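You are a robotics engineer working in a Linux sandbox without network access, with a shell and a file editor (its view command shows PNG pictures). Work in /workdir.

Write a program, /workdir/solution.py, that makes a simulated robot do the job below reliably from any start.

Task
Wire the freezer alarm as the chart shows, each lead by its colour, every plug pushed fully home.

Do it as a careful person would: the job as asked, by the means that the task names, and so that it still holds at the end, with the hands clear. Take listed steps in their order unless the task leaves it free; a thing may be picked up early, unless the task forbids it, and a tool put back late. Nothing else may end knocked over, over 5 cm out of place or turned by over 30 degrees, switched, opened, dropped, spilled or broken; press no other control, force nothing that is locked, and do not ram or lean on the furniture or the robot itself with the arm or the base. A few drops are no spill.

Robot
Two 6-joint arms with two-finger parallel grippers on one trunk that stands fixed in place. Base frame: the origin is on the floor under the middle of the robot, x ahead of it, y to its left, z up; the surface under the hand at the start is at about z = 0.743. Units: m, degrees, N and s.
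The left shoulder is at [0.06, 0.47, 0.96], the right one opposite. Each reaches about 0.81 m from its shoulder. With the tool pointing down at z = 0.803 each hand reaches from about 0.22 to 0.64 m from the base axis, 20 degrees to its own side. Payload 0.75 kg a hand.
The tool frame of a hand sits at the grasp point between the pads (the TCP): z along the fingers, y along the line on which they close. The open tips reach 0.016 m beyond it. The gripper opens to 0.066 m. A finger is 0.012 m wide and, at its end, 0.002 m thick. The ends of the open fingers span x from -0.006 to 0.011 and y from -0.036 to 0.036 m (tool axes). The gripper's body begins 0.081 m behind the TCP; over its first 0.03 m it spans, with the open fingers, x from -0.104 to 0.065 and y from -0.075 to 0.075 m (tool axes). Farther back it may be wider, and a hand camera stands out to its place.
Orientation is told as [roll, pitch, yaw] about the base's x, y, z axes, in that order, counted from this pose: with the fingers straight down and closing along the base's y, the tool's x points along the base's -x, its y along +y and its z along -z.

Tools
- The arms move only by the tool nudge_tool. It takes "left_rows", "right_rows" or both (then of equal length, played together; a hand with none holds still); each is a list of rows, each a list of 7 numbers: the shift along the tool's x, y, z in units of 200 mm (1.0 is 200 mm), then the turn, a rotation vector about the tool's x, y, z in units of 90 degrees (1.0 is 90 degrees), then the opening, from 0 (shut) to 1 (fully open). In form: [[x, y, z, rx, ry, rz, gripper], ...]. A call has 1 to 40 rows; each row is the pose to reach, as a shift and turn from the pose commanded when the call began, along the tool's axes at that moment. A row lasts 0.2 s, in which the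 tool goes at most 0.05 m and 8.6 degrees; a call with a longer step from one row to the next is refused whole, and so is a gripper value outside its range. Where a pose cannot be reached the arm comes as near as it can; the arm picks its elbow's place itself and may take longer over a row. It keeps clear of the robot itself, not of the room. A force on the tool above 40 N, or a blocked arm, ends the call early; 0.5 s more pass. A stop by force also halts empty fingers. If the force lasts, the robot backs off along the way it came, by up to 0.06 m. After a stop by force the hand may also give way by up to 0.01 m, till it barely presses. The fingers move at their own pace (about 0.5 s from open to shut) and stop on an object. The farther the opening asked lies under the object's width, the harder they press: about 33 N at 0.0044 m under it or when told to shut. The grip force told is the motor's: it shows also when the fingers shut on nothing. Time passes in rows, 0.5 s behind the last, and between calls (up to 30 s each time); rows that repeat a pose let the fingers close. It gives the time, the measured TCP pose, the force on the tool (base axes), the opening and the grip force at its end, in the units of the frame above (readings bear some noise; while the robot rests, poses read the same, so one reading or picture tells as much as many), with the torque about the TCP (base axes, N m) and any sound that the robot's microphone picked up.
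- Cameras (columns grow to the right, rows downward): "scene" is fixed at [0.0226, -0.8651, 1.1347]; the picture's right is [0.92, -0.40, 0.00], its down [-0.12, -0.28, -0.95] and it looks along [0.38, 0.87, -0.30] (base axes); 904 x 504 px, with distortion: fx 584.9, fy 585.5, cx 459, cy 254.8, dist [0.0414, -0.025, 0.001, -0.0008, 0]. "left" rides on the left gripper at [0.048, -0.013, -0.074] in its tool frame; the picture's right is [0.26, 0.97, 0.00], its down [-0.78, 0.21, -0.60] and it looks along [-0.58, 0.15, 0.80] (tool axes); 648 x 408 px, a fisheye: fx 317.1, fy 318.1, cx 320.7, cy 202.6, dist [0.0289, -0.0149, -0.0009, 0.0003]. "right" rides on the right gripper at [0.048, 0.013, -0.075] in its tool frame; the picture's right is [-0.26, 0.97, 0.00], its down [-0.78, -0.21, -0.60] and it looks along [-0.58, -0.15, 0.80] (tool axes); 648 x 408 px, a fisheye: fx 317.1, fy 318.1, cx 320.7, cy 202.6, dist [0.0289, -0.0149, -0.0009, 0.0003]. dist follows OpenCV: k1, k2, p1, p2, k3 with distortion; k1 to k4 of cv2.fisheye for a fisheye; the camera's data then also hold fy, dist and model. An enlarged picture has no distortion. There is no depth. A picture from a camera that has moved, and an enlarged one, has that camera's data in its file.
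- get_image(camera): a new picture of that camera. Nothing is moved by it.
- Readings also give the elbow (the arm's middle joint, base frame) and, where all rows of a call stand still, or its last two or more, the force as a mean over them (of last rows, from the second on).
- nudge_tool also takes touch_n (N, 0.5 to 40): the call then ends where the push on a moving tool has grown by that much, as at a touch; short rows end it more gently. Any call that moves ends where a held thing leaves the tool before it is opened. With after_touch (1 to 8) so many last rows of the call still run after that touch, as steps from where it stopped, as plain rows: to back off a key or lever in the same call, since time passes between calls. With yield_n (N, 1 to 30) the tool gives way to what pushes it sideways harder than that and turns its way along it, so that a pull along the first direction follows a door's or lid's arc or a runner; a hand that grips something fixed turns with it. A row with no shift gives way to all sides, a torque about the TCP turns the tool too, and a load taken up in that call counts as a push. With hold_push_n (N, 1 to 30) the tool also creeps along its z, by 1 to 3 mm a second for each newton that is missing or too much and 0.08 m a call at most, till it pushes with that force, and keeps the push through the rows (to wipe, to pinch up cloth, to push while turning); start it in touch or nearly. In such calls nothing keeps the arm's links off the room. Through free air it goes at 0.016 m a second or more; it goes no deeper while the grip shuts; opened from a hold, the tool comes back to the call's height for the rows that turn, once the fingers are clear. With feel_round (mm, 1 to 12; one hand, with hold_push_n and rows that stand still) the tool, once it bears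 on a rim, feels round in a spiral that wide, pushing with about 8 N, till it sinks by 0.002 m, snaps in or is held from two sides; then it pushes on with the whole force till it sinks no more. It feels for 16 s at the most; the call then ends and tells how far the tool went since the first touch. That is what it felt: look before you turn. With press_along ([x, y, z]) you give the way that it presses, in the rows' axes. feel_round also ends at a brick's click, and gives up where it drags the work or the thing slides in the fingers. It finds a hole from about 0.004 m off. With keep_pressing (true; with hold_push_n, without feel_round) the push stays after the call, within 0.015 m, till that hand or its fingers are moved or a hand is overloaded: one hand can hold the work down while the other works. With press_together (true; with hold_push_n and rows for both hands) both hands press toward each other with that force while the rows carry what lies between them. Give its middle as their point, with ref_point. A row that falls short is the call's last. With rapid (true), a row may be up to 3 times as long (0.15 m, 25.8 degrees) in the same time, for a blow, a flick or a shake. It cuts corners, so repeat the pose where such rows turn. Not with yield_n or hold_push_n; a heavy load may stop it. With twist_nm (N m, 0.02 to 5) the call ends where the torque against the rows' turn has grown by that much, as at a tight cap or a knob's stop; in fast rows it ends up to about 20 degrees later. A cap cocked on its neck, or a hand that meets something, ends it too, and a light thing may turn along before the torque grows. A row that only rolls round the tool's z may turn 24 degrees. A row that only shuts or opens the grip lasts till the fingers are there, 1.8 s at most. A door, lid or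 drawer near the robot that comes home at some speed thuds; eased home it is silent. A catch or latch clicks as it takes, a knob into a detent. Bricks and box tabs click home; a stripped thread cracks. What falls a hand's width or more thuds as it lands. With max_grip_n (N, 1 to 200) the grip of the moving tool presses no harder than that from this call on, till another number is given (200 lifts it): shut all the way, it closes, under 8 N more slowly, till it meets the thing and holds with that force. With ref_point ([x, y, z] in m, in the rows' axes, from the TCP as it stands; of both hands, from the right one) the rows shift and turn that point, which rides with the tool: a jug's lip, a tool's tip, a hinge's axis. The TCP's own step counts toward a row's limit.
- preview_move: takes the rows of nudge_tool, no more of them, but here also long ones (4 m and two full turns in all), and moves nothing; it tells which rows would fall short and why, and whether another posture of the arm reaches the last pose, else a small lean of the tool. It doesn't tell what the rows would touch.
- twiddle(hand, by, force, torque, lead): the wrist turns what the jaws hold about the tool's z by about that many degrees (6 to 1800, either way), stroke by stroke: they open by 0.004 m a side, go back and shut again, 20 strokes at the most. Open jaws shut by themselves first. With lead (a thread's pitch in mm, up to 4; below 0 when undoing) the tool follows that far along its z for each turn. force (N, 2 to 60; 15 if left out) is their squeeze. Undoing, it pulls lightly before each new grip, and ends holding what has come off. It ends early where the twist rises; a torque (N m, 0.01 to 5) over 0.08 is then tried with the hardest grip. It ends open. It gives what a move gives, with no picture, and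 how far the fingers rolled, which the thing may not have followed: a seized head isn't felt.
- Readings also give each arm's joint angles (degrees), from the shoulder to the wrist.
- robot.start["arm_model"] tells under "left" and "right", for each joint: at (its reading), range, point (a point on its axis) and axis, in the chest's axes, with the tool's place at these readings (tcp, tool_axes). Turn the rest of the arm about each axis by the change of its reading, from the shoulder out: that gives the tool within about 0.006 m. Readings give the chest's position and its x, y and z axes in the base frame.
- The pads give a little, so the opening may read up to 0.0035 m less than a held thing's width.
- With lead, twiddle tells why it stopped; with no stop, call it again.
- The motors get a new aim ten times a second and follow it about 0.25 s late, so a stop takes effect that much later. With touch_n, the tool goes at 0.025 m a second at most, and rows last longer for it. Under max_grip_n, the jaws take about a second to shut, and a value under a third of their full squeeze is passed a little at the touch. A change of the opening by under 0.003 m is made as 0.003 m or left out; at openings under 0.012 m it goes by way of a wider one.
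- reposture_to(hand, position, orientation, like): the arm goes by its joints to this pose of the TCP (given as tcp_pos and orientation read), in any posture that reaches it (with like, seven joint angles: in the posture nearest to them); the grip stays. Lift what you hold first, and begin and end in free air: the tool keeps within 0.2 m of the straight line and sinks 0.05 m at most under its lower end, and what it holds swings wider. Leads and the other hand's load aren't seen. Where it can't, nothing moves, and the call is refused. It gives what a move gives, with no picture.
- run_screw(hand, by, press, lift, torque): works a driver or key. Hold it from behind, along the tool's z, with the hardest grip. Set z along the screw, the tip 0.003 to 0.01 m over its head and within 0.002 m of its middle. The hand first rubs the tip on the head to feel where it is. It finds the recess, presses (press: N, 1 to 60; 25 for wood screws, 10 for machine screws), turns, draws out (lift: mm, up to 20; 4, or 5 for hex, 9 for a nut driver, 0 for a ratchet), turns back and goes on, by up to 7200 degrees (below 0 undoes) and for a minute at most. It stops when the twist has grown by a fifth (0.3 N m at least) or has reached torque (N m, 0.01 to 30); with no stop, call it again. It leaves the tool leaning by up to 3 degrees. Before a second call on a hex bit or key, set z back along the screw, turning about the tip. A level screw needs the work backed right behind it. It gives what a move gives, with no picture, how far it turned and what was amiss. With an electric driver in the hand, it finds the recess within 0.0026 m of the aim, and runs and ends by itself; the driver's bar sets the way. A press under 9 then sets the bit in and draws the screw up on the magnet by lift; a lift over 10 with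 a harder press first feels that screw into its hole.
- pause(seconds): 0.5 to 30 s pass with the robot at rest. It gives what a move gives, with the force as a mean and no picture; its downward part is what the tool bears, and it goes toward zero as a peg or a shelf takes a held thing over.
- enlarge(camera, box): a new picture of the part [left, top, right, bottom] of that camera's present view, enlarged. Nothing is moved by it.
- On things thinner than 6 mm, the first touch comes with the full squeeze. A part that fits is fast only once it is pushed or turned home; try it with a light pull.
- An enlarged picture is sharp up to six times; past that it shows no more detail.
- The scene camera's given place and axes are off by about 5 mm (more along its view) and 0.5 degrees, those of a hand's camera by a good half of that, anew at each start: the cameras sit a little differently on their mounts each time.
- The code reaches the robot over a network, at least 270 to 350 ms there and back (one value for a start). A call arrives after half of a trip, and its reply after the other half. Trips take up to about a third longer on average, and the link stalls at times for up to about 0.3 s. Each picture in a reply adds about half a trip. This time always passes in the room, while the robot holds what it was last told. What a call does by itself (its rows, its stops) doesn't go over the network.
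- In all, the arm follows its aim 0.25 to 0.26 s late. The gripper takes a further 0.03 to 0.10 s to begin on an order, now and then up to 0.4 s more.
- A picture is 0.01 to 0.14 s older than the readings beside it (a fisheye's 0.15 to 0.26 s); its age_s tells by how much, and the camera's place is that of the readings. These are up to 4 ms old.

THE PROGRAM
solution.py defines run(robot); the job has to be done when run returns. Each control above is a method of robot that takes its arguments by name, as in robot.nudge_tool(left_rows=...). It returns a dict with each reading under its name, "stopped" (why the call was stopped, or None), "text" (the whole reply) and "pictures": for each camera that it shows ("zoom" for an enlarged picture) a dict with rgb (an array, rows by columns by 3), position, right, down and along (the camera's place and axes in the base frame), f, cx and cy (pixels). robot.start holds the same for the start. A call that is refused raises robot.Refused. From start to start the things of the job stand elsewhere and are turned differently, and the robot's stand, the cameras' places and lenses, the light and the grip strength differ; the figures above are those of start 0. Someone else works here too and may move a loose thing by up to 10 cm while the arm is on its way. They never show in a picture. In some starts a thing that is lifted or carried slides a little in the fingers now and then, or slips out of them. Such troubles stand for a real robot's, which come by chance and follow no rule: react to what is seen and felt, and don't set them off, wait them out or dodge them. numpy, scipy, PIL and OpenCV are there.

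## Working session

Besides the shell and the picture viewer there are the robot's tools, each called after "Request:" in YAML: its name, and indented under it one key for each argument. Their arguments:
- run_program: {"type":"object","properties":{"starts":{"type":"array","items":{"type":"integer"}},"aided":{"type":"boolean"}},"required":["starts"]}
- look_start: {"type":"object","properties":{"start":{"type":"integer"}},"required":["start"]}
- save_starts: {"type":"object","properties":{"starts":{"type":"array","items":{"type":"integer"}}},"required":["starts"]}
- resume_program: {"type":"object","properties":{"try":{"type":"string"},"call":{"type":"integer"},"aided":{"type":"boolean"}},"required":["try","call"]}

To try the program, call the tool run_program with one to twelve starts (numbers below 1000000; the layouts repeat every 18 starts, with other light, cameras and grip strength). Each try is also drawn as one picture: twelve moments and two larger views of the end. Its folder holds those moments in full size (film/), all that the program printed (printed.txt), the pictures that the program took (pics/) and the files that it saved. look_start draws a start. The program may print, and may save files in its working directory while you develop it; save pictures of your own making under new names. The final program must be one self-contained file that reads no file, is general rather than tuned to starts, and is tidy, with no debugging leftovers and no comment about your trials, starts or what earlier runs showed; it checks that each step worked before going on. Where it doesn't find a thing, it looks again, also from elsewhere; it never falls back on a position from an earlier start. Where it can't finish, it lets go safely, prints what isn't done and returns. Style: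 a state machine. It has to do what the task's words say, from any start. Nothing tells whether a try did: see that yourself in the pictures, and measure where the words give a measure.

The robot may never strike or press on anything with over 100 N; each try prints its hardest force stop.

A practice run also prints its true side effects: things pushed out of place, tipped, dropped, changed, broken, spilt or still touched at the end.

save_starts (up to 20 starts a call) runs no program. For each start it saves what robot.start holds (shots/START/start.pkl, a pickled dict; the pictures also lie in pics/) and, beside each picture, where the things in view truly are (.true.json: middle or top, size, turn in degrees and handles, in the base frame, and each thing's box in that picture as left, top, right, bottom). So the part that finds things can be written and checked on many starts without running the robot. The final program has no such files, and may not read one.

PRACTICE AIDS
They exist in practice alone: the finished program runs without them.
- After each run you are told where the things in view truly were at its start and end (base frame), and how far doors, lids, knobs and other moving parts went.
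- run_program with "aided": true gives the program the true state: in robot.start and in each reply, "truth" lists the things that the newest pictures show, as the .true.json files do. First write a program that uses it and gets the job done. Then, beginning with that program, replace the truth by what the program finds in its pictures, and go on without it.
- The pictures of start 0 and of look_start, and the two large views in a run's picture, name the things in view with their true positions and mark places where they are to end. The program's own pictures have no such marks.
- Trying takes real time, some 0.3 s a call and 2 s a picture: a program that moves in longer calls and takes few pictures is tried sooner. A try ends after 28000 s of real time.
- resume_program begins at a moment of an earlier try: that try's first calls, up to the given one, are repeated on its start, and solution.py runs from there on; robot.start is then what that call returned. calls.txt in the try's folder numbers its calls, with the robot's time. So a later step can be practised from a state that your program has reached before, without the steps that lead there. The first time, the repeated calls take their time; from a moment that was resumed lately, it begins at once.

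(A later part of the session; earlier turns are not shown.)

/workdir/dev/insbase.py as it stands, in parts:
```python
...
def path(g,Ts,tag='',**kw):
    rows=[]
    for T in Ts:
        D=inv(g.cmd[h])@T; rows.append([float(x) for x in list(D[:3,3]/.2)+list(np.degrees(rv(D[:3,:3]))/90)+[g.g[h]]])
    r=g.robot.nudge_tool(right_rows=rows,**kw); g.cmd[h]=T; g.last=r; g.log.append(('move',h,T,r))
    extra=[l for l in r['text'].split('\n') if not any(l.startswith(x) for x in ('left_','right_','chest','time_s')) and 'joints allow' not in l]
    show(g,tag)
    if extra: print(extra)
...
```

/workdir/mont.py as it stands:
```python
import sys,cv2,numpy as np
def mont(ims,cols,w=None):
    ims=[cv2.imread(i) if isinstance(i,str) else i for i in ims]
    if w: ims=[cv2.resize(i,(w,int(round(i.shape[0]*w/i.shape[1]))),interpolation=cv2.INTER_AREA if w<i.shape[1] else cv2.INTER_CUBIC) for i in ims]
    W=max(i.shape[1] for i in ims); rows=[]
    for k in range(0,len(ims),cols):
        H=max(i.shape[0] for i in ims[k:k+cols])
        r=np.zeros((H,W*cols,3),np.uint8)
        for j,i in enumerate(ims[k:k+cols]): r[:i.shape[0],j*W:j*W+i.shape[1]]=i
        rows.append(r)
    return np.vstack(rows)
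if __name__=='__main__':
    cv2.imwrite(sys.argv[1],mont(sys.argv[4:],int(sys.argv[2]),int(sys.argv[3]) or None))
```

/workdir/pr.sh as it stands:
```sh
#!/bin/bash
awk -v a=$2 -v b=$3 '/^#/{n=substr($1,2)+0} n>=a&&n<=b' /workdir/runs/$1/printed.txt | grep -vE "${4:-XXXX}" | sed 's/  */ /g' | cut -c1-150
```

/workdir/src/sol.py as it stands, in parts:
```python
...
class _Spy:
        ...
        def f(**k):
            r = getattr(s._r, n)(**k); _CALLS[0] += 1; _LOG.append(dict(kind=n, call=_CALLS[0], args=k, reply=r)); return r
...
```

Request:
run_program:
  starts: [12,13,14,15,16,17]
  aided: true

```text
start 12: the program ran to its end; ended at 950 s after 623 calls; force stops 0; side effects: none; picture: runs/030_start12/film.png
truly, at the start (base frame, m): green lead middle [0.288, -0.28, 0.742]; green plug middle [0.339, -0.031, 0.745], turned -11.0 degrees; green plug middle [0.238, -0.529, 0.745], turned 169.0 degrees; yellow lead middle [0.471, 0.076, 0.742]; yellow plug middle [0.531, 0.281, 0.745], turned -16.0 degrees; yellow plug middle [0.405, -0.128, 0.745], turned 160.0 degrees; purple lead middle [0.475, -0.246, 0.742]; purple plug middle [0.484, 0.007, 0.745], turned -2.0 degrees; purple plug middle [0.467, -0.5, 0.745], turned 178.0 degrees; orange lead middle [0.426, 0.046, 0.741]; orange plug middle [0.438, 0.35, 0.745], turned -2.0 degrees; orange plug middle [0.415, -0.258, 0.745], turned 178.0 degrees; red lead middle [0.399, -0.285, 0.742]; red plug middle [0.389, -0.033, 0.745], turned 2.0 degrees; red plug middle [0.409, -0.536, 0.745], turned -178.0 degrees
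truly, at the end (base frame, m): green lead middle [0.405, -0.193, 0.76]; green plug middle [0.536, -0.072, 0.784], turned -96.0 degrees; green plug middle [0.507, -0.34, 0.784], turned -96.0 degrees; yellow lead middle [0.435, -0.018, 0.761]; yellow plug middle [0.549, 0.057, 0.784], turned -97.0 degrees; yellow plug middle [0.531, -0.117, 0.784], turned -96.0 degrees; purple lead middle [0.398, -0.29, 0.758]; purple plug middle [0.526, -0.161, 0.784], turned -96.0 degrees; purple plug middle [0.496, -0.44, 0.784], turned -96.0 degrees; orange lead middle [0.429, 0.02, 0.754]; orange plug middle [0.564, 0.197, 0.784], turned -96.0 degrees; orange plug middle [0.521, -0.206, 0.784], turned -96.0 degrees; red lead middle [0.388, -0.379, 0.759]; red plug middle [0.514, -0.25, 0.784], turned -97.0 degrees; red plug middle [0.483, -0.539, 0.784], turned -96.0 degrees
 0.   -0.01  0.   -0.16]
#581 STATE scan
#581 STATE inspect
#585 STATE check
#586 labels 360 support 0.97 moved [ 0.36  0.35  0.54  0.02 -0.01 -0.01]
#586 plug orange support 0.76 filled 1.00 0.00 moved [ 3.22  0.21  0.   -0.    0.    0.01]
#586 SEATED the LAMP box [ 1.22  0.21  0.   -0.    0.    0.01]
#586 STATE inspect
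#589 STATE check
#590 labels 220 support 0.99 moved [ 0.45  0.24  0.57 -0.01 -0.01 -0.  ]
#590 plug yellow support 0.73 filled 1.00 0.00 moved [ 2.87  0.21 -0.   -0.   -0.    0.12]
#590 SEATED the WHITE FREEZER box [ 0.87  0.21 -0.   -0.   -0.    0.12]
#590 STATE inspect
#594 STATE check
#595 labels 90 support 0.94 moved [-0.22  0.39 -0.9  -0.04 -0.01 -0.  ]
#595 plug green support 0.70 filled 1.00 0.00 moved [ 2.71  0.09 -0.    0.01 -0.    0.31]
#595 SEATED the alarm's A [ 0.71  0.09 -0.    0.01 -0.    0.31]
#595 STATE inspect
#598 STATE check
#599 labels 45 support 0.90 moved [-0.11 -0.04 -0.13 -0.01 -0.01  0.  ]
#599 plug yellow support 0.59 filled 1.00 0.00 moved [ 2.82  0.   -0.    0.   -0.    0.19]
#599 SEATED the alarm's B [ 0.82  0.   -0.    0.   -0.    0.19]
#599 STATE inspect
#602 STATE check
#603 labels 0 support 0.93 moved [-0.13  0.2  -0.07 -0.01 -0.01 -0.  ]
#603 plug purple support 0.74 filled 1.00 0.00 moved [ 2.64  0.1  -0.    0.01 -0.    0.35]
#603 SEATED the alarm's BELL [ 0.64  0.1  -0.    0.01 -0.    0.35]
#603 STATE inspect
#606 STATE check
#607 labels -45 support 0.84 moved [ 0.11  0.01  0.04  0.01 -0.01 -0.  ]
#607 plug orange support 0.75 filled 1.00 0.00 moved [ 2.62  0.2  -0.    0.   -0.   -0.05]
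#607 SEATED the alarm's LAMP [ 0.62  0.2  -0.    0.   -0.   -0.05]
#607 STATE inspect
#610 STATE check
#611 labels -90 support 0.92 moved [ 0.06  0.14  0.2  -0.01 -0.   -0.  ]
#611 plug red support 0.69 filled 1.00 0.00 moved [ 2.82  0.18 -0.    0.01 -0.   -0.46]
#611 SEATED the alarm's DC IN [ 0.82  0.18 -0.    0.01 -0.   -0.46]
#611 STATE inspect
#614 STATE check
#615 labels -280 support 0.98 moved [ 0.4   0.72 -0.19 -0.01 -0.01  0.01]
#615 plug purple support 0.73 filled 1.00 0.00 moved [ 2.49 -0.08  0.   -0.    0.    0.06]
#615 SEATED the BELL box [ 0.49 -0.08  0.   -0.    0.    0.06]
#615 STATE inspect
#618 STATE check
#619 labels -380 support 0.99 moved [ 0.31 -0.75  0.18 -0.1  -0.01  0.02]
#619 plug red support 0.70 filled 1.00 0.00 moved [ 2.77 -0.02  0.   -0.    0.   -0.12]
#619 SEATED the BATTERY box [ 0.77 -0.02  0.   -0.    0.   -0.12]
#619 STATE inspect
#619 STATE finish
All plugs are home.
real 1269 cpu 35

start 13: the program ran to its end; ended at 1096 s after 698 calls; force stops 0; side effects: none; picture: runs/030_start13/film.png
truly, at the start (base frame, m): green lead middle [0.313, -0.028, 0.737]; green plug middle [0.257, 0.22, 0.741], turned 13.0 degrees; green plug middle [0.371, -0.275, 0.741], turned -167.0 degrees; yellow lead middle [0.303, 0.239, 0.738]; yellow plug middle [0.226, 0.434, 0.741], turned 7.0 degrees; yellow plug middle [0.385, 0.046, 0.741], turned -173.0 degrees; purple lead middle [0.429, 0.066, 0.737]; purple plug middle [0.386, 0.316, 0.741], turned 10.0 degrees; purple plug middle [0.475, -0.184, 0.741], turned -170.0 degrees; orange lead middle [0.306, 0.13, 0.738]; orange plug middle [0.277, 0.433, 0.741], turned 11.0 degrees; orange plug middle [0.334, -0.172, 0.741], turned -175.0 degrees; red lead middle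 [0.346, 0.066, 0.738]; red plug middle [0.336, 0.316, 0.741], turned -3.0 degrees; red plug middle [0.38, -0.183, 0.741], turned -172.0 degrees; wiring chart middle [0.739, 0.099, 0.916], turned -78.0 degrees
truly, at the end (base frame, m): green lead middle [0.395, 0.028, 0.755]; green plug middle [0.483, 0.184, 0.779], turned -78.0 degrees; green plug middle [0.537, -0.081, 0.779], turned -79.0 degrees; yellow lead middle [0.377, 0.191, 0.756]; yellow plug middle [0.457, 0.311, 0.779], turned -79.0 degrees; yellow plug middle [0.492, 0.14, 0.779], turned -78.0 degrees; purple lead middle [0.436, -0.014, 0.763]; purple plug middle [0.501, 0.096, 0.779], turned -79.0 degrees; purple plug middle [0.557, -0.178, 0.779], turned -79.0 degrees; orange lead middle [0.357, 0.242, 0.756]; orange plug middle [0.429, 0.448, 0.779], turned 102.0 degrees; orange plug middle [0.51, 0.052, 0.779], turned 102.0 degrees; red lead middle [0.437, -0.155, 0.754]; red plug middle [0.517, 0.007, 0.779], turned -78.0 degrees; red plug middle [0.575, -0.277, 0.779], turned -78.0 degrees
.01  0.03]
#657 plug orange support 0.81 filled 1.00 0.00 moved [ 2.86  0.25 -0.   -0.   -0.    0.19]
#657 SEATED the alarm's LAMP [ 0.86  0.25 -0.   -0.   -0.    0.19]
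#657 STATE inspect
#660 STATE check
#661 labels -90 support 0.93 moved [-0.26 -0.03 -0.08 -0.02 -0.01  0.01]
#661 plug red support 0.86 filled 1.00 0.00 moved [ 2.84  0.19 -0.   -0.   -0.    0.28]
#661 SEATED the alarm's DC IN [ 0.84  0.19 -0.   -0.   -0.    0.28]
#661 STATE inspect
#664 STATE check
#665 labels -180 support 1.00 moved [-0.    0.19 -0.04 -0.    0.    0.  ]
#665 plug green support 0.81 filled 1.00 0.00 moved [ 2.5  -0.01  0.    0.    0.   -0.1 ]
#665 SEATED the BLACK FREEZER box [ 0.5  -0.01  0.    0.    0.   -0.1 ]
#665 STATE inspect
#668 STATE check
#669 labels -280 support 1.00 moved [ 0.01  0.32  0.09 -0.03 -0.01  0.01]
#669 plug purple support 0.77 filled 1.00 0.00 moved [ 2.46 -0.03  0.    0.01  0.   -0.99]
#669 SEATED the BELL box [ 0.46 -0.03  0.    0.01  0.   -0.99]
#669 STATE inspect
#672 STATE check
#673 labels -380 support 1.00 moved [ 0.44  0.61  0.19 -0.02 -0.01  0.01]
#673 plug red support 0.62 filled 1.00 0.00 moved [ 2.39 -0.02  0.    0.    0.   -0.3 ]
#673 SEATED the BATTERY box [ 0.39 -0.02  0.    0.    0.   -0.3 ]
#673 STATE regrip
#679 plug red support 0.94 filled 1.00 0.00 moved [-0.73 -0.37  0.67 -0.   -0.24 -1.31]
#679 held: tips at [-14.27   0.05  -4.11] tilt 29.75 width 11.60
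#679 labels -380 support 0.98 moved [ 0.28  0.35 -0.21 -0.01 -0.01  0.01]
#679 TIP [ 8.98 -0.07  1.  ] was [ 9.56  0.15 -0.21] angles [-0.31 -1.12]
#679 STATE push
#680   push 2.00 [8.95 0.07 1.26] F 10.67 w 11.60 
#681   push 4.00 [ 8.88 -0.09  1.28] F 10.10 w 11.60 
#682   push 6.00 [ 9.37 -0.44  1.23] F 2.58 w 11.60 
#683   push 8.00 [ 9.26 -0.29  1.11] F 21.11 w 11.60 
#684   push 10.00 [ 9.66 -0.45  1.12] F 3.65 w 11.60 
#685   push 12.00 [ 9.8  -0.38  1.  ] F 6.78 w 11.60 
#686   push 14.00 [10.01 -0.71  1.02] F 7.24 w 11.60 
#687   push 16.00 [10.2  -0.59  1.42] F 25.27 w 11.60 
#688   push 18.00 [10.97 -0.64  1.16] F 8.77 w 11.60 
#689   push 20.00 [12.51 -0.57  0.98] F 11.91 w 11.60 
#690   push 22.00 [13.39 -0.79  0.58] F 12.15 w 11.60 
#690 STATE release
#693 STATE check
#694 labels -380 support 1.00 moved [ 0.15  0.64 -0.33 -0.03 -0.01  0.01]
#694 plug red support 0.56 filled 1.00 0.00 moved [ 2.92 -0.09  0.   -0.    0.    0.51]
#694 SEATED the BATTERY box [ 0.92 -0.09  0.   -0.    0.    0.51]
#694 STATE inspect
#694 STATE finish
All plugs are home.
real 1671 cpu 45

start 14: the program ran to its end; ended at 1239 s after 773 calls; force stops 1, the hardest at 40 N; side effects: none; picture: runs/030_start14/film.png
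truly, at the start (base frame, m): green lead middle [0.289, -0.192, 0.735]; green plug middle [0.302, 0.061, 0.738], turned -3.0 degrees; green plug middle [0.278, -0.446, 0.738], turned 177.0 degrees; yellow lead middle [0.357, -0.081, 0.735]; yellow plug middle [0.34, 0.132, 0.738], turned 5.0 degrees; yellow plug middle [0.375, -0.294, 0.738], turned -177.0 degrees; purple lead middle [0.413, -0.296, 0.735]; purple plug middle [0.464, -0.048, 0.738], turned -10.0 degrees; purple plug middle [0.364, -0.546, 0.738], turned 169.0 degrees; orange lead middle [0.345, -0.028, 0.735]; orange plug middle [0.431, 0.261, 0.738], turned -16.0 degrees; orange plug middle [0.261, -0.318, 0.738], turned 166.0 degrees; red lead middle [0.355, -0.292, 0.735]; red plug middle [0.485, -0.098, 0.744], turned -59.0 degrees; red plug middle [0.317, -0.534, 0.738], turned 176.0 degrees; wiring chart middle [0.738, -0.061, 0.913], turned -87.0 degrees
truly, at the end (base frame, m): green lead middle [0.375, -0.183, 0.758]; green plug middle [0.497, -0.058, 0.777], turned -94.0 degrees; green plug middle [0.479, -0.328, 0.777], turned -94.0 degrees; yellow lead middle [0.439, -0.073, 0.774]; yellow plug middle [0.505, 0.071, 0.777], turned -92.0 degrees; yellow plug middle [0.494, -0.104, 0.777], turned -93.0 degrees; purple lead middle [0.385, -0.275, 0.753]; purple plug middle [0.491, -0.148, 0.776], turned -94.0 degrees; purple plug middle [0.472, -0.428, 0.777], turned -94.0 degrees; orange lead middle [0.383, 0.008, 0.75]; orange plug middle [0.514, 0.211, 0.777], turned 87.0 degrees; orange plug middle [0.488, -0.193, 0.777], turned 86.0 degrees; red lead middle [0.417, -0.33, 0.761]; red plug middle [0.482, -0.238, 0.777], turned 87.0 degrees; red plug middle [0.463, -0.527, 0.777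], turned 84.0 degrees

#732 plug purple support 0.49 filled 1.00 0.00 moved [ 2.52  0.04 -0.   -0.   -0.   -0.02]
#732 SEATED the alarm's BELL [ 0.52  0.04 -0.   -0.   -0.   -0.02]
#732 STATE inspect
#735 STATE check
#736 labels -45 support 0.86 moved [-0.    0.14 -0.35  0.01 -0.01 -0.  ]
#736 plug orange support 0.77 filled 1.00 0.00 moved [ 3.08  0.11 -0.   -0.   -0.    0.27]
#736 SEATED the alarm's LAMP [ 1.08  0.11 -0.   -0.   -0.    0.27]
#736 STATE inspect
#739 STATE check
#740 labels -180 support 1.00 moved [ 0.2   0.36 -0.07  0.02 -0.   -0.  ]
#740 plug green support 0.82 filled 1.00 0.00 moved [ 2.48 -0.01  0.    0.    0.   -0.1 ]
#740 SEATED the BLACK FREEZER box [ 0.48 -0.01  0.    0.    0.   -0.1 ]
#740 STATE inspect
#743 STATE check
#744 labels -280 support 0.98 moved [ 0.66  0.33  0.6  -0.   -0.    0.01]
#744 plug purple support 0.78 filled 1.00 0.00 moved [ 2.41 -0.21  0.   -0.   -0.   -0.29]
#744 SEATED the BELL box [ 0.41 -0.21  0.   -0.   -0.   -0.29]
#744 STATE regrip
#750 plug purple support 0.92 filled 1.00 0.00 moved [-0.53 -0.03 -0.38  0.   -0.25  0.11]
#750 held: tips at [-14.46   0.05  -3.06] tilt 29.75 width 11.60
#750 labels -280 support 0.96 moved [ 0.29  0.22 -0.22 -0.   -0.01 -0.  ]
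#750 TIP [13.61  0.07  0.75] was [13.77  0.07  0.23] angles [-0.32  0.16]
#750 STATE push
#751   push 2.00 [13.35 -0.04  0.5 ] F 11.88 w 11.60 
#752   push 4.00 [13.34  0.07  0.61] F 11.82 w 11.60 
#753   push 6.00 [13.43  0.06  0.42] F 5.56 w 11.60 
#754   push 8.00 [13.94  0.41  0.21] F 13.30 w 11.60 
#755   push 10.00 [14.11  0.21 -0.02] F 8.68 w 11.60 
#756   push 12.00 [14.05  0.25  0.19] F 8.34 w 11.60 
#757   push 14.00 [14.43  0.32  0.13] F 13.12 w 11.60 
#758   push 16.00 [15.07  0.14  0.46] F 17.99 w 11.60 
#759   push 18.00 [15.75  0.06 -0.09] F 15.14 w 11.60 
#760   push 20.00 [17.09 -0.07  0.17] F 16.50 w 11.60 
#761   push 22.00 [18.21  0.09 -0.06] F 15.47 w 11.60 
#761 STATE release
#764 STATE check
#765 labels -280 support 0.99 moved [ 0.05  0.17 -0.15 -0.04 -0.01  0.01]
#765 plug purple support 0.70 filled 1.00 0.00 moved [ 2.32 -0.2   0.   -0.    0.    0.13]
#765 SEATED the BELL box [ 0.32 -0.2   0.   -0.    0.    0.13]
#765 STATE inspect
#768 STATE check
#769 labels -380 support 0.99 moved [ 0.34 -0.53  0.57 -0.08 -0.01  0.03]
#769 plug red support 0.58 filled 1.00 0.00 moved [ 2.7  -0.05  0.   -0.    0.   -2.08]
#769 SEATED the BATTERY box [ 0.7  -0.05  0.   -0.    0.   -2.08]
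#769 STATE inspect
#769 STATE finish
All plugs are home.
real 1983 cpu 43

start 15: the program ran to its end; ended at 980 s after 625 calls; force stops 1, the hardest at 40 N; side effects: none; picture: runs/030_start15/film.png
truly, at the start (base frame, m): green lead middle [0.444, -0.072, 0.743]; green plug middle [0.466, 0.181, 0.745], turned -6.0 degrees; green plug middle [0.431, -0.324, 0.745], turned -176.0 degrees; yellow lead middle [0.379, 0.108, 0.742]; yellow plug middle [0.343, 0.319, 0.745], turned 10.0 degrees; yellow plug middle [0.415, -0.103, 0.745], turned -170.0 degrees; purple lead middle [0.438, -0.21, 0.742]; purple plug middle [0.474, 0.039, 0.745], turned -13.0 degrees; purple plug middle [0.404, -0.46, 0.745], turned 173.0 degrees; orange lead middle [0.33, -0.105, 0.742]; orange plug middle [0.389, 0.193, 0.745], turned -11.0 degrees; orange plug middle [0.292, -0.406, 0.745], turned 173.0 degrees; red lead middle [0.362, -0.132, 0.742]; red plug middle [0.331, 0.117, 0.745], turned 10.0 degrees; red plug middle [0.365, -0.383, 0.745], turned -178.0 degrees; wiring chart middle [0.775, -0.189, 0.92], turned -92.0 degrees
truly, at the end (base frame, m): green lead middle [0.452, -0.108, 0.764]; green plug middle [0.532, 0.016, 0.784], turned -90.0 degrees; green plug middle [0.532, -0.253, 0.784], turned -90.0 degrees; yellow lead middle [0.429, 0.047, 0.76]; yellow plug middle [0.532, 0.147, 0.784], turned -90.0 degrees; yellow plug middle [0.532, -0.029, 0.784], turned -89.0 degrees; purple lead middle [0.427, -0.198, 0.755]; purple plug middle [0.532, -0.073, 0.784], turned -90.0 degrees; purple plug middle [0.532, -0.353, 0.784], turned -90.0 degrees; orange lead middle [0.419, 0.073, 0.759]; orange plug middle [0.532, 0.287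, 0.784], turned 90.0 degrees; orange plug middle [0.532, -0.118, 0.784], turned 90.0 degrees; red lead middle [0.419, -0.308, 0.759]; red plug middle [0.53, -0.163, 0.784], turned -90.0 degrees; red plug middle [0.529, -0.453, 0.784], turned -91.0 degrees
  0.01 -0.    0.2 ]
#583 STATE scan
#583 STATE inspect
#587 STATE check
#588 labels 360 support 0.97 moved [ 0.24  0.34  0.28  0.03 -0.01 -0.01]
#588 plug orange support 0.92 filled 1.00 0.00 moved [ 2.82  0.27  0.   -0.    0.   -0.07]
#588 SEATED the LAMP box [ 0.82  0.27  0.   -0.    0.   -0.07]
#588 STATE inspect
#591 STATE check
#592 labels 220 support 1.00 moved [ 0.27 -0.05  0.06  0.03 -0.   -0.01]
#592 plug yellow support 0.81 filled 1.00 0.00 moved [ 2.8   0.18  0.   -0.   -0.    0.1 ]
#592 SEATED the WHITE FREEZER box [ 0.8   0.18  0.   -0.   -0.    0.1 ]
#592 STATE inspect
#595 STATE check
#596 labels 90 support 0.93 moved [ 0.15  0.51 -0.18  0.02 -0.01  0.  ]
#596 plug green support 0.74 filled 1.00 0.00 moved [ 2.9   0.09 -0.   -0.   -0.    0.75]
#596 SEATED the alarm's A [ 0.9   0.09 -0.   -0.   -0.    0.75]
#596 STATE inspect
#600 STATE check
#601 labels 45 support 0.95 moved [ 0.28  0.09  0.09  0.01 -0.01 -0.  ]
#601 plug yellow support 0.69 filled 1.00 0.00 moved [ 2.86  0.11 -0.   -0.   -0.    0.45]
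#601 SEATED the alarm's B [ 0.86  0.11 -0.   -0.   -0.    0.45]
#601 STATE inspect
#604 STATE check
#605 labels 0 support 0.94 moved [ 0.1   0.28 -0.09  0.01 -0.01 -0.  ]
#605 plug purple support 0.81 filled 1.00 0.00 moved [ 3.16  0.08 -0.    0.01 -0.    0.33]
#605 SEATED the alarm's BELL [ 1.16  0.08 -0.    0.01 -0.    0.33]
#605 STATE inspect
#608 STATE check
#609 labels -90 support 0.91 moved [ 0.17  0.01  0.11 -0.   -0.    0.  ]
#609 plug red support 0.73 filled 1.00 0.00 moved [ 3.    0.14 -0.   -0.   -0.    0.13]
#609 SEATED the alarm's DC IN [ 1.    0.14 -0.   -0.   -0.    0.13]
#609 STATE inspect
#612 STATE check
#613 labels -180 support 1.00 moved [ 0.34  0.08 -0.16  0.   -0.01  0.02]
#613 plug green support 0.89 filled 1.00 0.00 moved [ 2.8  -0.03  0.    0.    0.   -0.34]
#613 SEATED the BLACK FREEZER box [ 0.8  -0.03  0.    0.    0.   -0.34]
#613 STATE inspect
#616 STATE check
#617 labels -280 support 0.99 moved [ 0.38  0.15  0.04 -0.02 -0.01  0.01]
#617 plug purple support 0.73 filled 1.00 0.00 moved [ 2.46 -0.13  0.    0.    0.   -0.09]
#617 SEATED the BELL box [ 0.46 -0.13  0.    0.    0.   -0.09]
#617 STATE inspect
#620 STATE check
#621 labels -380 support 1.00 moved [ 0.51 -0.09  0.2  -0.01 -0.01  0.02]
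#621 plug red support 0.63 filled 1.00 0.00 moved [ 2.78 -0.18  0.    0.    0.   -0.29]
#621 SEATED the BATTERY box [ 0.78 -0.18  0.    0.    0.   -0.29]
#621 STATE inspect
#621 STATE finish
All plugs are home.
real 1567 cpu 40

start 16: the program ran to its end; ended at 1289 s after 815 calls; force stops 1, the hardest at 44 N; side effects: none; picture: runs/030_start16/film.png
truly, at the start (base frame, m): green lead middle [0.305, -0.087, 0.741]; green plug middle [0.36, 0.161, 0.744], turned -12.0 degrees; green plug middle [0.252, -0.336, 0.744], turned 168.0 degrees; yellow lead middle [0.478, 0.068, 0.741]; yellow plug middle [0.545, 0.271, 0.744], turned -17.0 degrees; yellow plug middle [0.413, -0.136, 0.744], turned 162.0 degrees; purple lead middle [0.471, -0.068, 0.741]; purple plug middle [0.489, 0.185, 0.744], turned 7.0 degrees; purple plug middle [0.437, -0.32, 0.744], turned 172.0 degrees; orange lead middle [0.408, 0.141, 0.741]; orange plug middle [0.462, 0.44, 0.744], turned -10.0 degrees; orange plug middle [0.353, -0.158, 0.744], turned 170.0 degrees; red lead middle [0.481, -0.149, 0.741]; red plug middle [0.518, 0.1, 0.744], turned -9.0 degrees; red plug middle [0.442, -0.398, 0.744], turned 171.0 degrees
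truly, at the end (base frame, m): green lead middle [0.425, -0.065, 0.759]; green plug middle [0.558, 0.052, 0.783], turned -97.0 degrees; green plug middle [0.524, -0.216, 0.783], turned -97.0 degrees; yellow lead middle [0.484, 0.078, 0.766]; yellow plug middle [0.574, 0.181, 0.783], turned -97.0 degrees; yellow plug middle [0.552, 0.008, 0.783], turned -96.0 degrees; purple lead middle [0.431, -0.149, 0.76]; purple plug middle [0.547, -0.037, 0.783], turned -97.0 degrees; purple plug middle [0.511, -0.315, 0.783], turned -97.0 degrees; orange lead middle [0.449, 0.135, 0.757]; orange plug middle [0.592, 0.32, 0.783], turned -97.0 degrees; orange plug middle [0.541, -0.082, 0.783], turned -97.0 degrees; red lead middle [0.442, -0.223, 0.751]; red plug middle [0.514, 0.0, 0.784], turned -29.0 degrees; red plug middle [0.496, -0.414, 0.783], turned -97.0 degrees
P [12.48  0.04  0.94] was [13.92  0.43 -0.28] angles [ 0.41 -1.53]
#771 STATE push
#772   push 2.00 [12.31 -0.33  0.92] F 7.08 w 11.50 
#773   push 4.00 [12.29 -0.38  0.92] F 11.09 w 11.50 
#774   push 6.00 [12.37 -0.53  0.91] F 5.86 w 11.50 
#775   push 8.00 [12.44 -0.54  1.05] F 14.00 w 11.50 
#776   push 10.00 [12.62 -0.71  1.16] F 7.67 w 11.50 
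#777   push 12.00 [12.79 -0.87  1.28] F 8.36 w 11.50 
#778   push 14.00 [13.   -0.87  1.37] F 9.05 w 11.50 
#779   push 16.00 [13.17 -0.84  1.76] F 20.28 w 11.50 
#780   push 18.00 [13.74 -0.91  1.17] F 12.36 w 11.50 
#781   push 20.00 [14.16 -0.8   1.27] F 17.35 w 11.50 
#782   push 22.00 [14.61 -0.72  1.02] F 16.64 w 11.50 
#782 STATE release
#785 STATE check
#786 labels -280 support 0.97 moved [ 0.1  -0.29 -0.13 -0.01 -0.02  0.01]
#786 plug purple support 0.68 filled 1.00 0.00 moved [ 2.35 -0.09  0.    0.    0.    0.18]
#786 SEATED the BELL box [ 0.35 -0.09  0.    0.    0.    0.18]
#786 STATE inspect
#789 STATE check
#790 labels -380 support 1.00 moved [ 0.32 -0.02  0.07  0.   -0.01  0.01]
#790 plug red support 0.56 filled 1.00 0.00 moved [ 2.34 -0.04  0.    0.    0.   -0.05]
#790 SEATED the BATTERY box [ 0.34 -0.04  0.    0.    0.   -0.05]
#790 STATE regrip
#796 plug red support 0.95 filled 1.00 0.00 moved [-1.44 -0.21  1.17 -0.    1.28 -1.17]
#796 held: tips at [-13.43  -0.06  -4.97] tilt 31.27 width 11.50
#796 labels -380 support 0.95 moved [ 0.3  -0.01  0.03  0.01 -0.    0.01]
#796 TIP [8.04 0.08 1.18] was [9.48 0.33 0.14] angles [ 0.65 -1.53]
#796 STATE push
#797   push 2.00 [ 8.   -0.35  1.41] F 12.11 w 11.50 
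#798   push 4.00 [ 8.12 -0.44  1.41] F 11.95 w 11.50 
#799   push 6.00 [ 8.31 -0.64  1.41] F 4.37 w 11.50 
#800   push 8.00 [ 8.32 -0.72  1.25] F 14.61 w 11.50 
#801   push 10.00 [ 8.58 -0.59  0.94] F 9.12 w 11.50 
#802   push 12.00 [ 8.8  -0.57  1.13] F 9.13 w 11.50 
#803   push 14.00 [ 9.19 -0.65  0.96] F 11.51 w 11.50 
#804   push 16.00 [ 9.6  -0.75  1.13] F 19.63 w 11.50 
#805   push 18.00 [ 9.93 -0.75  1.  ] F 14.60 w 11.50 
#806   push 20.00 [10.87 -1.18  0.96] F 14.55 w 11.50 
#807   push 22.00 [13.2  -0.73  0.71] F 14.76 w 11.50 
#807 STATE release
#810 STATE check
#811 labels -380 support 1.00 moved [ 0.1  -0.04  0.05  0.   -0.01 -0.  ]
#811 plug red support 0.57 filled 1.00 0.00 moved [ 2.44 -0.09  0.    0.    0.    0.19]
#811 SEATED the BATTERY box [ 0.44 -0.09  0.    0.    0.    0.19]
#811 STATE inspect
#811 STATE finish
Not done: no plug is home in the alarm's DC IN.
real 1742 cpu 51

start 17: the program ran to its end; ended at 1028 s after 655 calls; force stops 0; side effects: none; picture: runs/030_start17/film.png
truly, at the start (base frame, m): green lead middle [0.283, -0.16, 0.747]; green plug middle [0.264, 0.093, 0.751], turned 5.0 degrees; green plug middle [0.304, -0.413, 0.751], turned -175.0 degrees; yellow lead middle [0.356, 0.098, 0.747]; yellow plug middle [0.346, 0.312, 0.751], turned 3.0 degrees; yellow plug middle [0.367, -0.116, 0.751], turned -177.0 degrees; purple lead middle [0.388, -0.033, 0.747]; purple plug middle [0.377, 0.221, 0.751], turned 3.0 degrees; purple plug middle [0.402, -0.286, 0.751], turned -177.0 degrees; orange lead middle [0.286, 0.061, 0.747]; orange plug middle [0.304, 0.364, 0.751], turned 1.0 degrees; orange plug middle [0.275, -0.241, 0.751], turned 175.0 degrees; red lead middle [0.31, -0.019, 0.748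]; red plug middle [0.255, 0.226, 0.751], turned 7.0 degrees; red plug middle [0.36, -0.265, 0.751], turned -173.0 degrees; wiring chart middle [0.699, -0.014, 0.926], turned -84.0 degrees
truly, at the end (base frame, m): green lead middle [0.361, -0.055, 0.765]; green plug middle [0.465, 0.089, 0.789], turned -85.0 degrees; green plug middle [0.49, -0.18, 0.789], turned -85.0 degrees; yellow lead middle [0.36, 0.108, 0.765]; yellow plug middle [0.452, 0.218, 0.789], turned -85.0 degrees; yellow plug middle [0.469, 0.044, 0.789], turned -84.0 degrees; purple lead middle [0.393, -0.11, 0.767]; purple plug middle [0.473, -0.001, 0.789], turned -85.0 degrees; purple plug middle [0.499, -0.28, 0.789], turned -85.0 degrees; orange lead middle [0.339, 0.146, 0.762]; orange plug middle [0.439, 0.357, 0.789], turned -84.0 degrees; orange plug middle [0.477, -0.046, 0.789], turned -84.0 degrees; red lead middle [0.383, -0.244, 0.764]; red plug middle [0.479, -0.091, 0.789], turned -85.0 degrees; red plug middle [0.506, -0.379, 0.789], turned -85.0 degrees
 LAMP [ 0.98  0.06 -0.   -0.   -0.    0.21]
#613 STATE scan
#613 STATE inspect
#617 STATE check
#618 labels 360 support 0.93 moved [ 0.5  -0.27  0.33  0.03 -0.01 -0.02]
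#618 plug orange support 0.93 filled 1.00 0.00 moved [ 2.67  0.24  0.   -0.    0.    0.07]
#618 SEATED the LAMP box [ 0.67  0.24  0.   -0.    0.    0.07]
#618 STATE inspect
#621 STATE check
#622 labels 220 support 0.99 moved [ 0.56  0.05  0.41 -0.   -0.01 -0.01]
#622 plug yellow support 0.85 filled 1.00 0.00 moved [2.86 0.2  0.   0.   0.   0.17]
#622 SEATED the WHITE FREEZER box [0.86 0.2  0.   0.   0.   0.17]
#622 STATE inspect
#625 STATE check
#626 labels 90 support 0.93 moved [ 0.3   0.29  0.4  -0.02  0.   -0.01]
#626 plug green support 0.61 filled 1.00 0.00 moved [ 2.8   0.14 -0.   -0.   -0.    0.26]
#626 SEATED the alarm's A [ 0.8   0.14 -0.   -0.   -0.    0.26]
#626 STATE inspect
#629 STATE check
#630 labels 45 support 0.90 moved [ 0.24  0.04  0.16 -0.   -0.   -0.  ]
#630 plug yellow support 0.85 filled 1.00 0.00 moved [3.18 0.05 0.   0.   0.   0.39]
#630 SEATED the alarm's B [1.18 0.05 0.   0.   0.   0.39]
#630 STATE inspect
#634 STATE check
#635 labels 0 support 0.94 moved [ 0.14  0.16 -0.02 -0.    0.    0.01]
#635 plug purple support 0.80 filled 1.00 0.00 moved [ 2.85  0.09 -0.   -0.   -0.   -0.12]
#635 SEATED the alarm's BELL [ 0.85  0.09 -0.   -0.   -0.   -0.12]
#635 STATE inspect
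#638 STATE check
#639 labels -90 support 0.91 moved [ 0.14  0.11 -0.03  0.    0.   -0.01]
#639 plug red support 0.75 filled 1.00 0.00 moved [ 3.04  0.12 -0.   -0.   -0.   -0.22]
#639 SEATED the alarm's DC IN [ 1.04  0.12 -0.   -0.   -0.   -0.22]
#639 STATE inspect
#642 STATE check
#643 labels -180 support 1.00 moved [ 0.3  -0.06  0.22  0.01 -0.01  0.01]
#643 plug green support 0.97 filled 1.00 0.00 moved [ 2.7  -0.02  0.    0.    0.   -0.18]
#643 SEATED the BLACK FREEZER box [ 0.7  -0.02  0.    0.    0.   -0.18]
#643 STATE inspect
#646 STATE check
#647 labels -280 support 1.00 moved [ 0.53  0.11  0.12 -0.02 -0.01  0.02]
#647 plug purple support 0.88 filled 1.00 0.00 moved [ 2.75 -0.07  0.   -0.    0.   -0.47]
#647 SEATED the BELL box [ 0.75 -0.07  0.   -0.    0.   -0.47]
#647 STATE inspect
#650 STATE check
#651 labels -380 support 1.00 moved [ 0.36 -0.23  0.28  0.01 -0.01  0.01]
#651 plug red support 0.62 filled 1.00 0.00 moved [ 2.51 -0.18  0.   -0.    0.    0.16]
#651 SEATED the BATTERY box [ 0.51 -0.18  0.   -0.    0.    0.16]
#651 STATE inspect
#651 STATE finish
All plugs are home.
real 1393 cpu 39
```

```bash
cd /workdir; python3 summ.py '030*' | grep -v inspect | cut -c1-260; grep -h "stopped in row" runs/030*/printed.txt | grep reply | cut -c1-420
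```

```text
== /workdir/runs/030_start12
#406 red [-153 61] 84 -> DC IN R t30 r0 a-10 c19 held(-7.4,-0.8) !!carry: the plug cannot reach its socket as it is held
== /workdir/runs/030_start13
#469 yellow [-211 384] 92 -> WHITE L t-12 r30 a-13 c39 SPOT [-130 364] 90 held(-14.6,0.1)
#546 yellow [-135 -43] -76 -> B L t24 r0 a-13 c17 held(-15.7,-1.4) W13.5 !!grasp: the yellow plug sits badly in the fingers
== /workdir/runs/030_start14
#49 purple [-44 96] 84 -> BELL L t-12 r-30 a-13 c46 SPOT [-110 114] 90 held(-16.3,1.6)
#228 yellow [-156 -132] -100 -> B R t18 r0 a-13 c42 held(-16.6,-3.9) !!push: the right arm was stopped the force on the tool passed its limit at 40 N ( | in[1.7 0.6 0.1] snap16N@16.7 20N@19.5 S=0.1 REGRIP#277 | in[15.2 -0.2 -0.1] 22N@16.7 S=1.1
#457 orange [-232 -161] -108 -> LAMP R t18 r-8 a-13 c15 held(-13.6,-2.0) | in[3.0 -0.0 0.2] snap11N@15.6 17N@16.0 S=0.3 REGRIP#500 | in[15.7 -0.3 -0.0] 22N@17.8 S=1.0
#586 red [-56 59] -84 -> DC IN R t18 r16 a-14 c27 !!grasp: the red plug lies too awkwardly for this grip
#606 red [-56 57] -84 -> DC IN R t18 r16 a-14 c27 !!grasp: the red plug lies too awkwardly for this grip
#635 red [-56 80] 84 -> DC IN R t18 r-16 a-14 c79 held(-13.1,-1.5) | in[2.4 0.6 0.0] snap20N@8.3 22N@7.9 S=-1.1 REGRIP#684 | in[9.5 -0.1 -0.0] 20N@16.0 S=1.6
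== /workdir/runs/030_start15
#157 yellow [-129 -27] -84 -> B R t18 r0 a-13 c39 held(-12.5,-2.9) !!push: the right arm was stopped the force on the tool passed its limit at 40 N ( | in[1.8 0.6 -0.0] 16N@10.9 S=-2.0 REGRIP#202 | in[12.4 0.0 0.0] snap12N@14.2 18N@16.3 S=1.1
== /workdir/runs/030_start16
#105 purple [-96 136] 76 -> BELL L t-12 r-20 a-13 c39 SPOT [-150 89] 90 held(-15.2,0.1)
#237 yellow [-120 -110] -84 -> B R t-12 r-10 a-14 c39 SPOT [-130 11] -90 held(-15.8,-1.4)
#483 red [-62 39] 76 -> DC IN R t30 r-8 a-14 c21 held(-12.9,1.7) !!grasp: the red plug sits badly in the fingers
#510 red [-62 38] 76 -> DC IN R t30 r-8 a-14 c21 !!grasp: the fingers hold no plug
#533 red [-36 37] 60 -> DC IN R t24 r-16 a-11 c106 held(-9.4,0.8) !!grasp: the red plug sits badly in the fingers !!put_back: the right arm was stopped the force on the tool passed its limit at 44
== /workdir/runs/030_start17
#259 red [-152 -255] -84 -> BATTERYb R t30 r0 a-13 c11 held(-12.8,-3.0) | in[1. 0.4 -0.9] snap10N@8.1 18N@10.7 S=0.3 REGRIP#300 | in[10.7 -0.2 0.4] 22N@12.0 S=0.6
#330 red [-207 32] 92 -> DC IN R t30 r8 a-20 c23 held(-18.9,1.0) !!grasp: the red plug sits badly in the fingers
#273   reply ['stopped in row 6 (right hand): the force on the tool passed its limit at 40 N (the readings are from after the stop); the commanded pose is now the measured one']
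#198   reply ['stopped in row 3 (right hand): the force on the tool passed its limit at 40 N (the readings are from after the stop); the commanded pose is now the measured one']
#549   reply ['stopped in row 3 (right hand): the force on the tool passed its limit at 44 N (the readings are from after the stop); the commanded pose is now the measured one']
```

```bash
cd /workdir; D=runs/030_start16; ls $D | grep -E 'fit_0(4[89]|5[0-6]).*(P|map)' | tr '\n' ' '; python3 summ.py 030_start16 0 480 | cut -c1-60; python3 mont.py tmp/b.png 5 300 $(ls $D/fit_0{48,49,50,51,52,53,54}*_P.jpg 2>/dev/null); python3 - <<'EOF'
import cv2,glob,sys
sys.path.insert(0,'/workdir')
from mont import mont
fs=sorted(glob.glob('/workdir/runs/030_start16/fit_*_map.jpg')); n=[int(f[-12:-8]) for f in fs]
pick=[fs[0]]+[f for f,k in zip(fs,n) if 420<k<570]; print([f[-12:-8] for f in pick])
cv2.imwrite('/workdir/tmp/c.png',mont([cv2.imread(f)[:280,330:1080] for f in pick[:6]],2))
EOF
python3 mont.py tmp/a.png 1 0 tmp/b.png tmp/c.png; ./pr.sh 030_start16 533 556; ./pr.sh 030_start15 190 199;  ./pr.sh 030_start14 268 274
```

```text
fit_0483_map.jpg fit_0487_P.jpg fit_0489_P.jpg fit_0495_P.jpg fit_0510_map.jpg fit_0514_P.jpg fit_0516_P.jpg fit_0533_map.jpg fit_0537_P.jpg fit_0539_P.jpg fit_0545_P.jpg fit_0560_map.jpg fit_0564_P.jpg fit_0566_P.jpg == /workdir/runs/030_start16
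#55 purple [-87 -293] -92 -> BELLb R t24 r0 a-13 c8 held(-11
#105 purple [-96 136] 76 -> BELL L t-12 r-20 a-13 c39 SPOT [
#132 purple [-151 74] 84 -> BELL R t30 r0 a-13 c27 held(-8.5
#184 yellow [-51 305] 76 -> WHITE L t18 r-8 a-13 c14 held(-1
#237 yellow [-120 -110] -84 -> B R t-12 r-10 a-14 c39 SPOT [
#264 yellow [-138 16] -100 -> B L t30 r0 a-13 c17 held(-14.7
#317 orange [-156 464] 84 -> LAMPb L t24 r0 a-13 c8 held(-13
#373 orange [-190 -139] -92 -> LAMP R t30 r-8 a-14 c19 held(
#429 red [-72 -372] -92 -> BATTERYb R t18 r8 a-13 c17 held(-
['0055', '0429', '0483', '0510', '0533', '0560']
#533 red (-36,37) 60deg s0.96;
#533 green (-222,169) 84deg s1.25; (-266,-332) -92deg s1.18;
#533 STATE choose
#533 JOB red [-36.5 37. ] 60.00 -> the alarm's DC IN right tilt 24.00 roll -16.00 along -11.50 cost 106.51 
#533 STATE grasp
#537 plug red support 0.81 filled 1.00 0.00 moved [-5.71 0.8 0.71 -0. 2.9 3.34]
#539 plug red support 0.80 filled 0.97 0.03 moved [ 0.84 -0.34 -0.43 0. -1.99 0.96]
#540 descend 13 [-0.6 -0.72 -0.86 0.06 -0.01 0.19] plug z 0.46
#541 descend 6 [-1.44 -0.2 0.04 0.24 -0.18 -0.04] plug z 0.46
#542 descend 0 [-2.08 0.2 -1.77 0.06 -0.36 -0.2 ] plug z 0.46
#545 plug red support 0.71 filled 1.00 0.00 moved [-0.84 -0.31 -2.43 0. -0.52 -0.19]
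#545 held: tips at [-9.43 0.28 0.89] tilt 23.48 width 11.80
grasp: the red plug sits badly in the fingers
#545 STATE recover
#545 STATE put_back
#549 reply ['stopped in row 3 (right hand): the force on the tool passed its limit at 44 N (the readings are from after the stop); the commanded pose 
put_back: the right arm was stopped in row 3 (right hand): the force on the tool passed its limit at 44 N (the readings are from after the stop); the 
#549 STATE let_go
#552 STATE scan
#190 push 10.00 [ 6.01 -0.85 1.63] F 22.19 w 11.50 
#191 push 11.00 [ 8.87 -0.19 0.91] F 18.27 w 11.50 
#192 push 11.00 [ 8.67 -0.41 0.7 ] F 18.81 w 11.50 
#193 push 12.00 [ 9.46 -0.53 0.21] F 21.10 w 11.50 
#194 push 13.00 [10.21 -0.49 0.4 ] F 9.98 w 11.50 
#195 push 14.00 [10.34 -0.14 0.68] F 14.09 w 11.50 
#196 push 15.00 [10.33 -0.57 0.48] F 18.67 w 11.50 
#197 push 16.00 [10.91 -0.81 0.73] F 29.30 w 11.50 
#198 reply ['stopped in row 3 (right hand): the force on the tool passed its limit at 40 N (the readings are from after the stop); the commanded pose 
push: the right arm was stopped in row 3 (right hand): the force on the tool passed its limit at 40 N (the readings are from after the stop); the comm
#198 STATE recover
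#198 STATE release
#268 push 16.00 [14.13 0.34 0.18] F 21.91 w 11.60 
#269 push 16.00 [15.25 0.13 -0.31] F 11.99 w 11.60 
#270 reply ['heard: snap']
#270 push 16.00 [16.77 0.12 -0.88] F 13.25 w 11.60 snap
#271 push 18.00 [17.59 0.11 -0.46] F 13.33 w 11.60 
#272 push 20.00 [19.58 0.15 0.48] F 27.22 w 11.60 
#273 reply ['stopped in row 6 (right hand): the force on the tool passed its limit at 40 N (the readings are from after the stop); the commanded pose 
push: the right arm was stopped in row 6 (right hand): the force on the tool passed its limit at 40 N (the readings are from after the stop); the comm
#273 STATE recover
#273 STATE release
```

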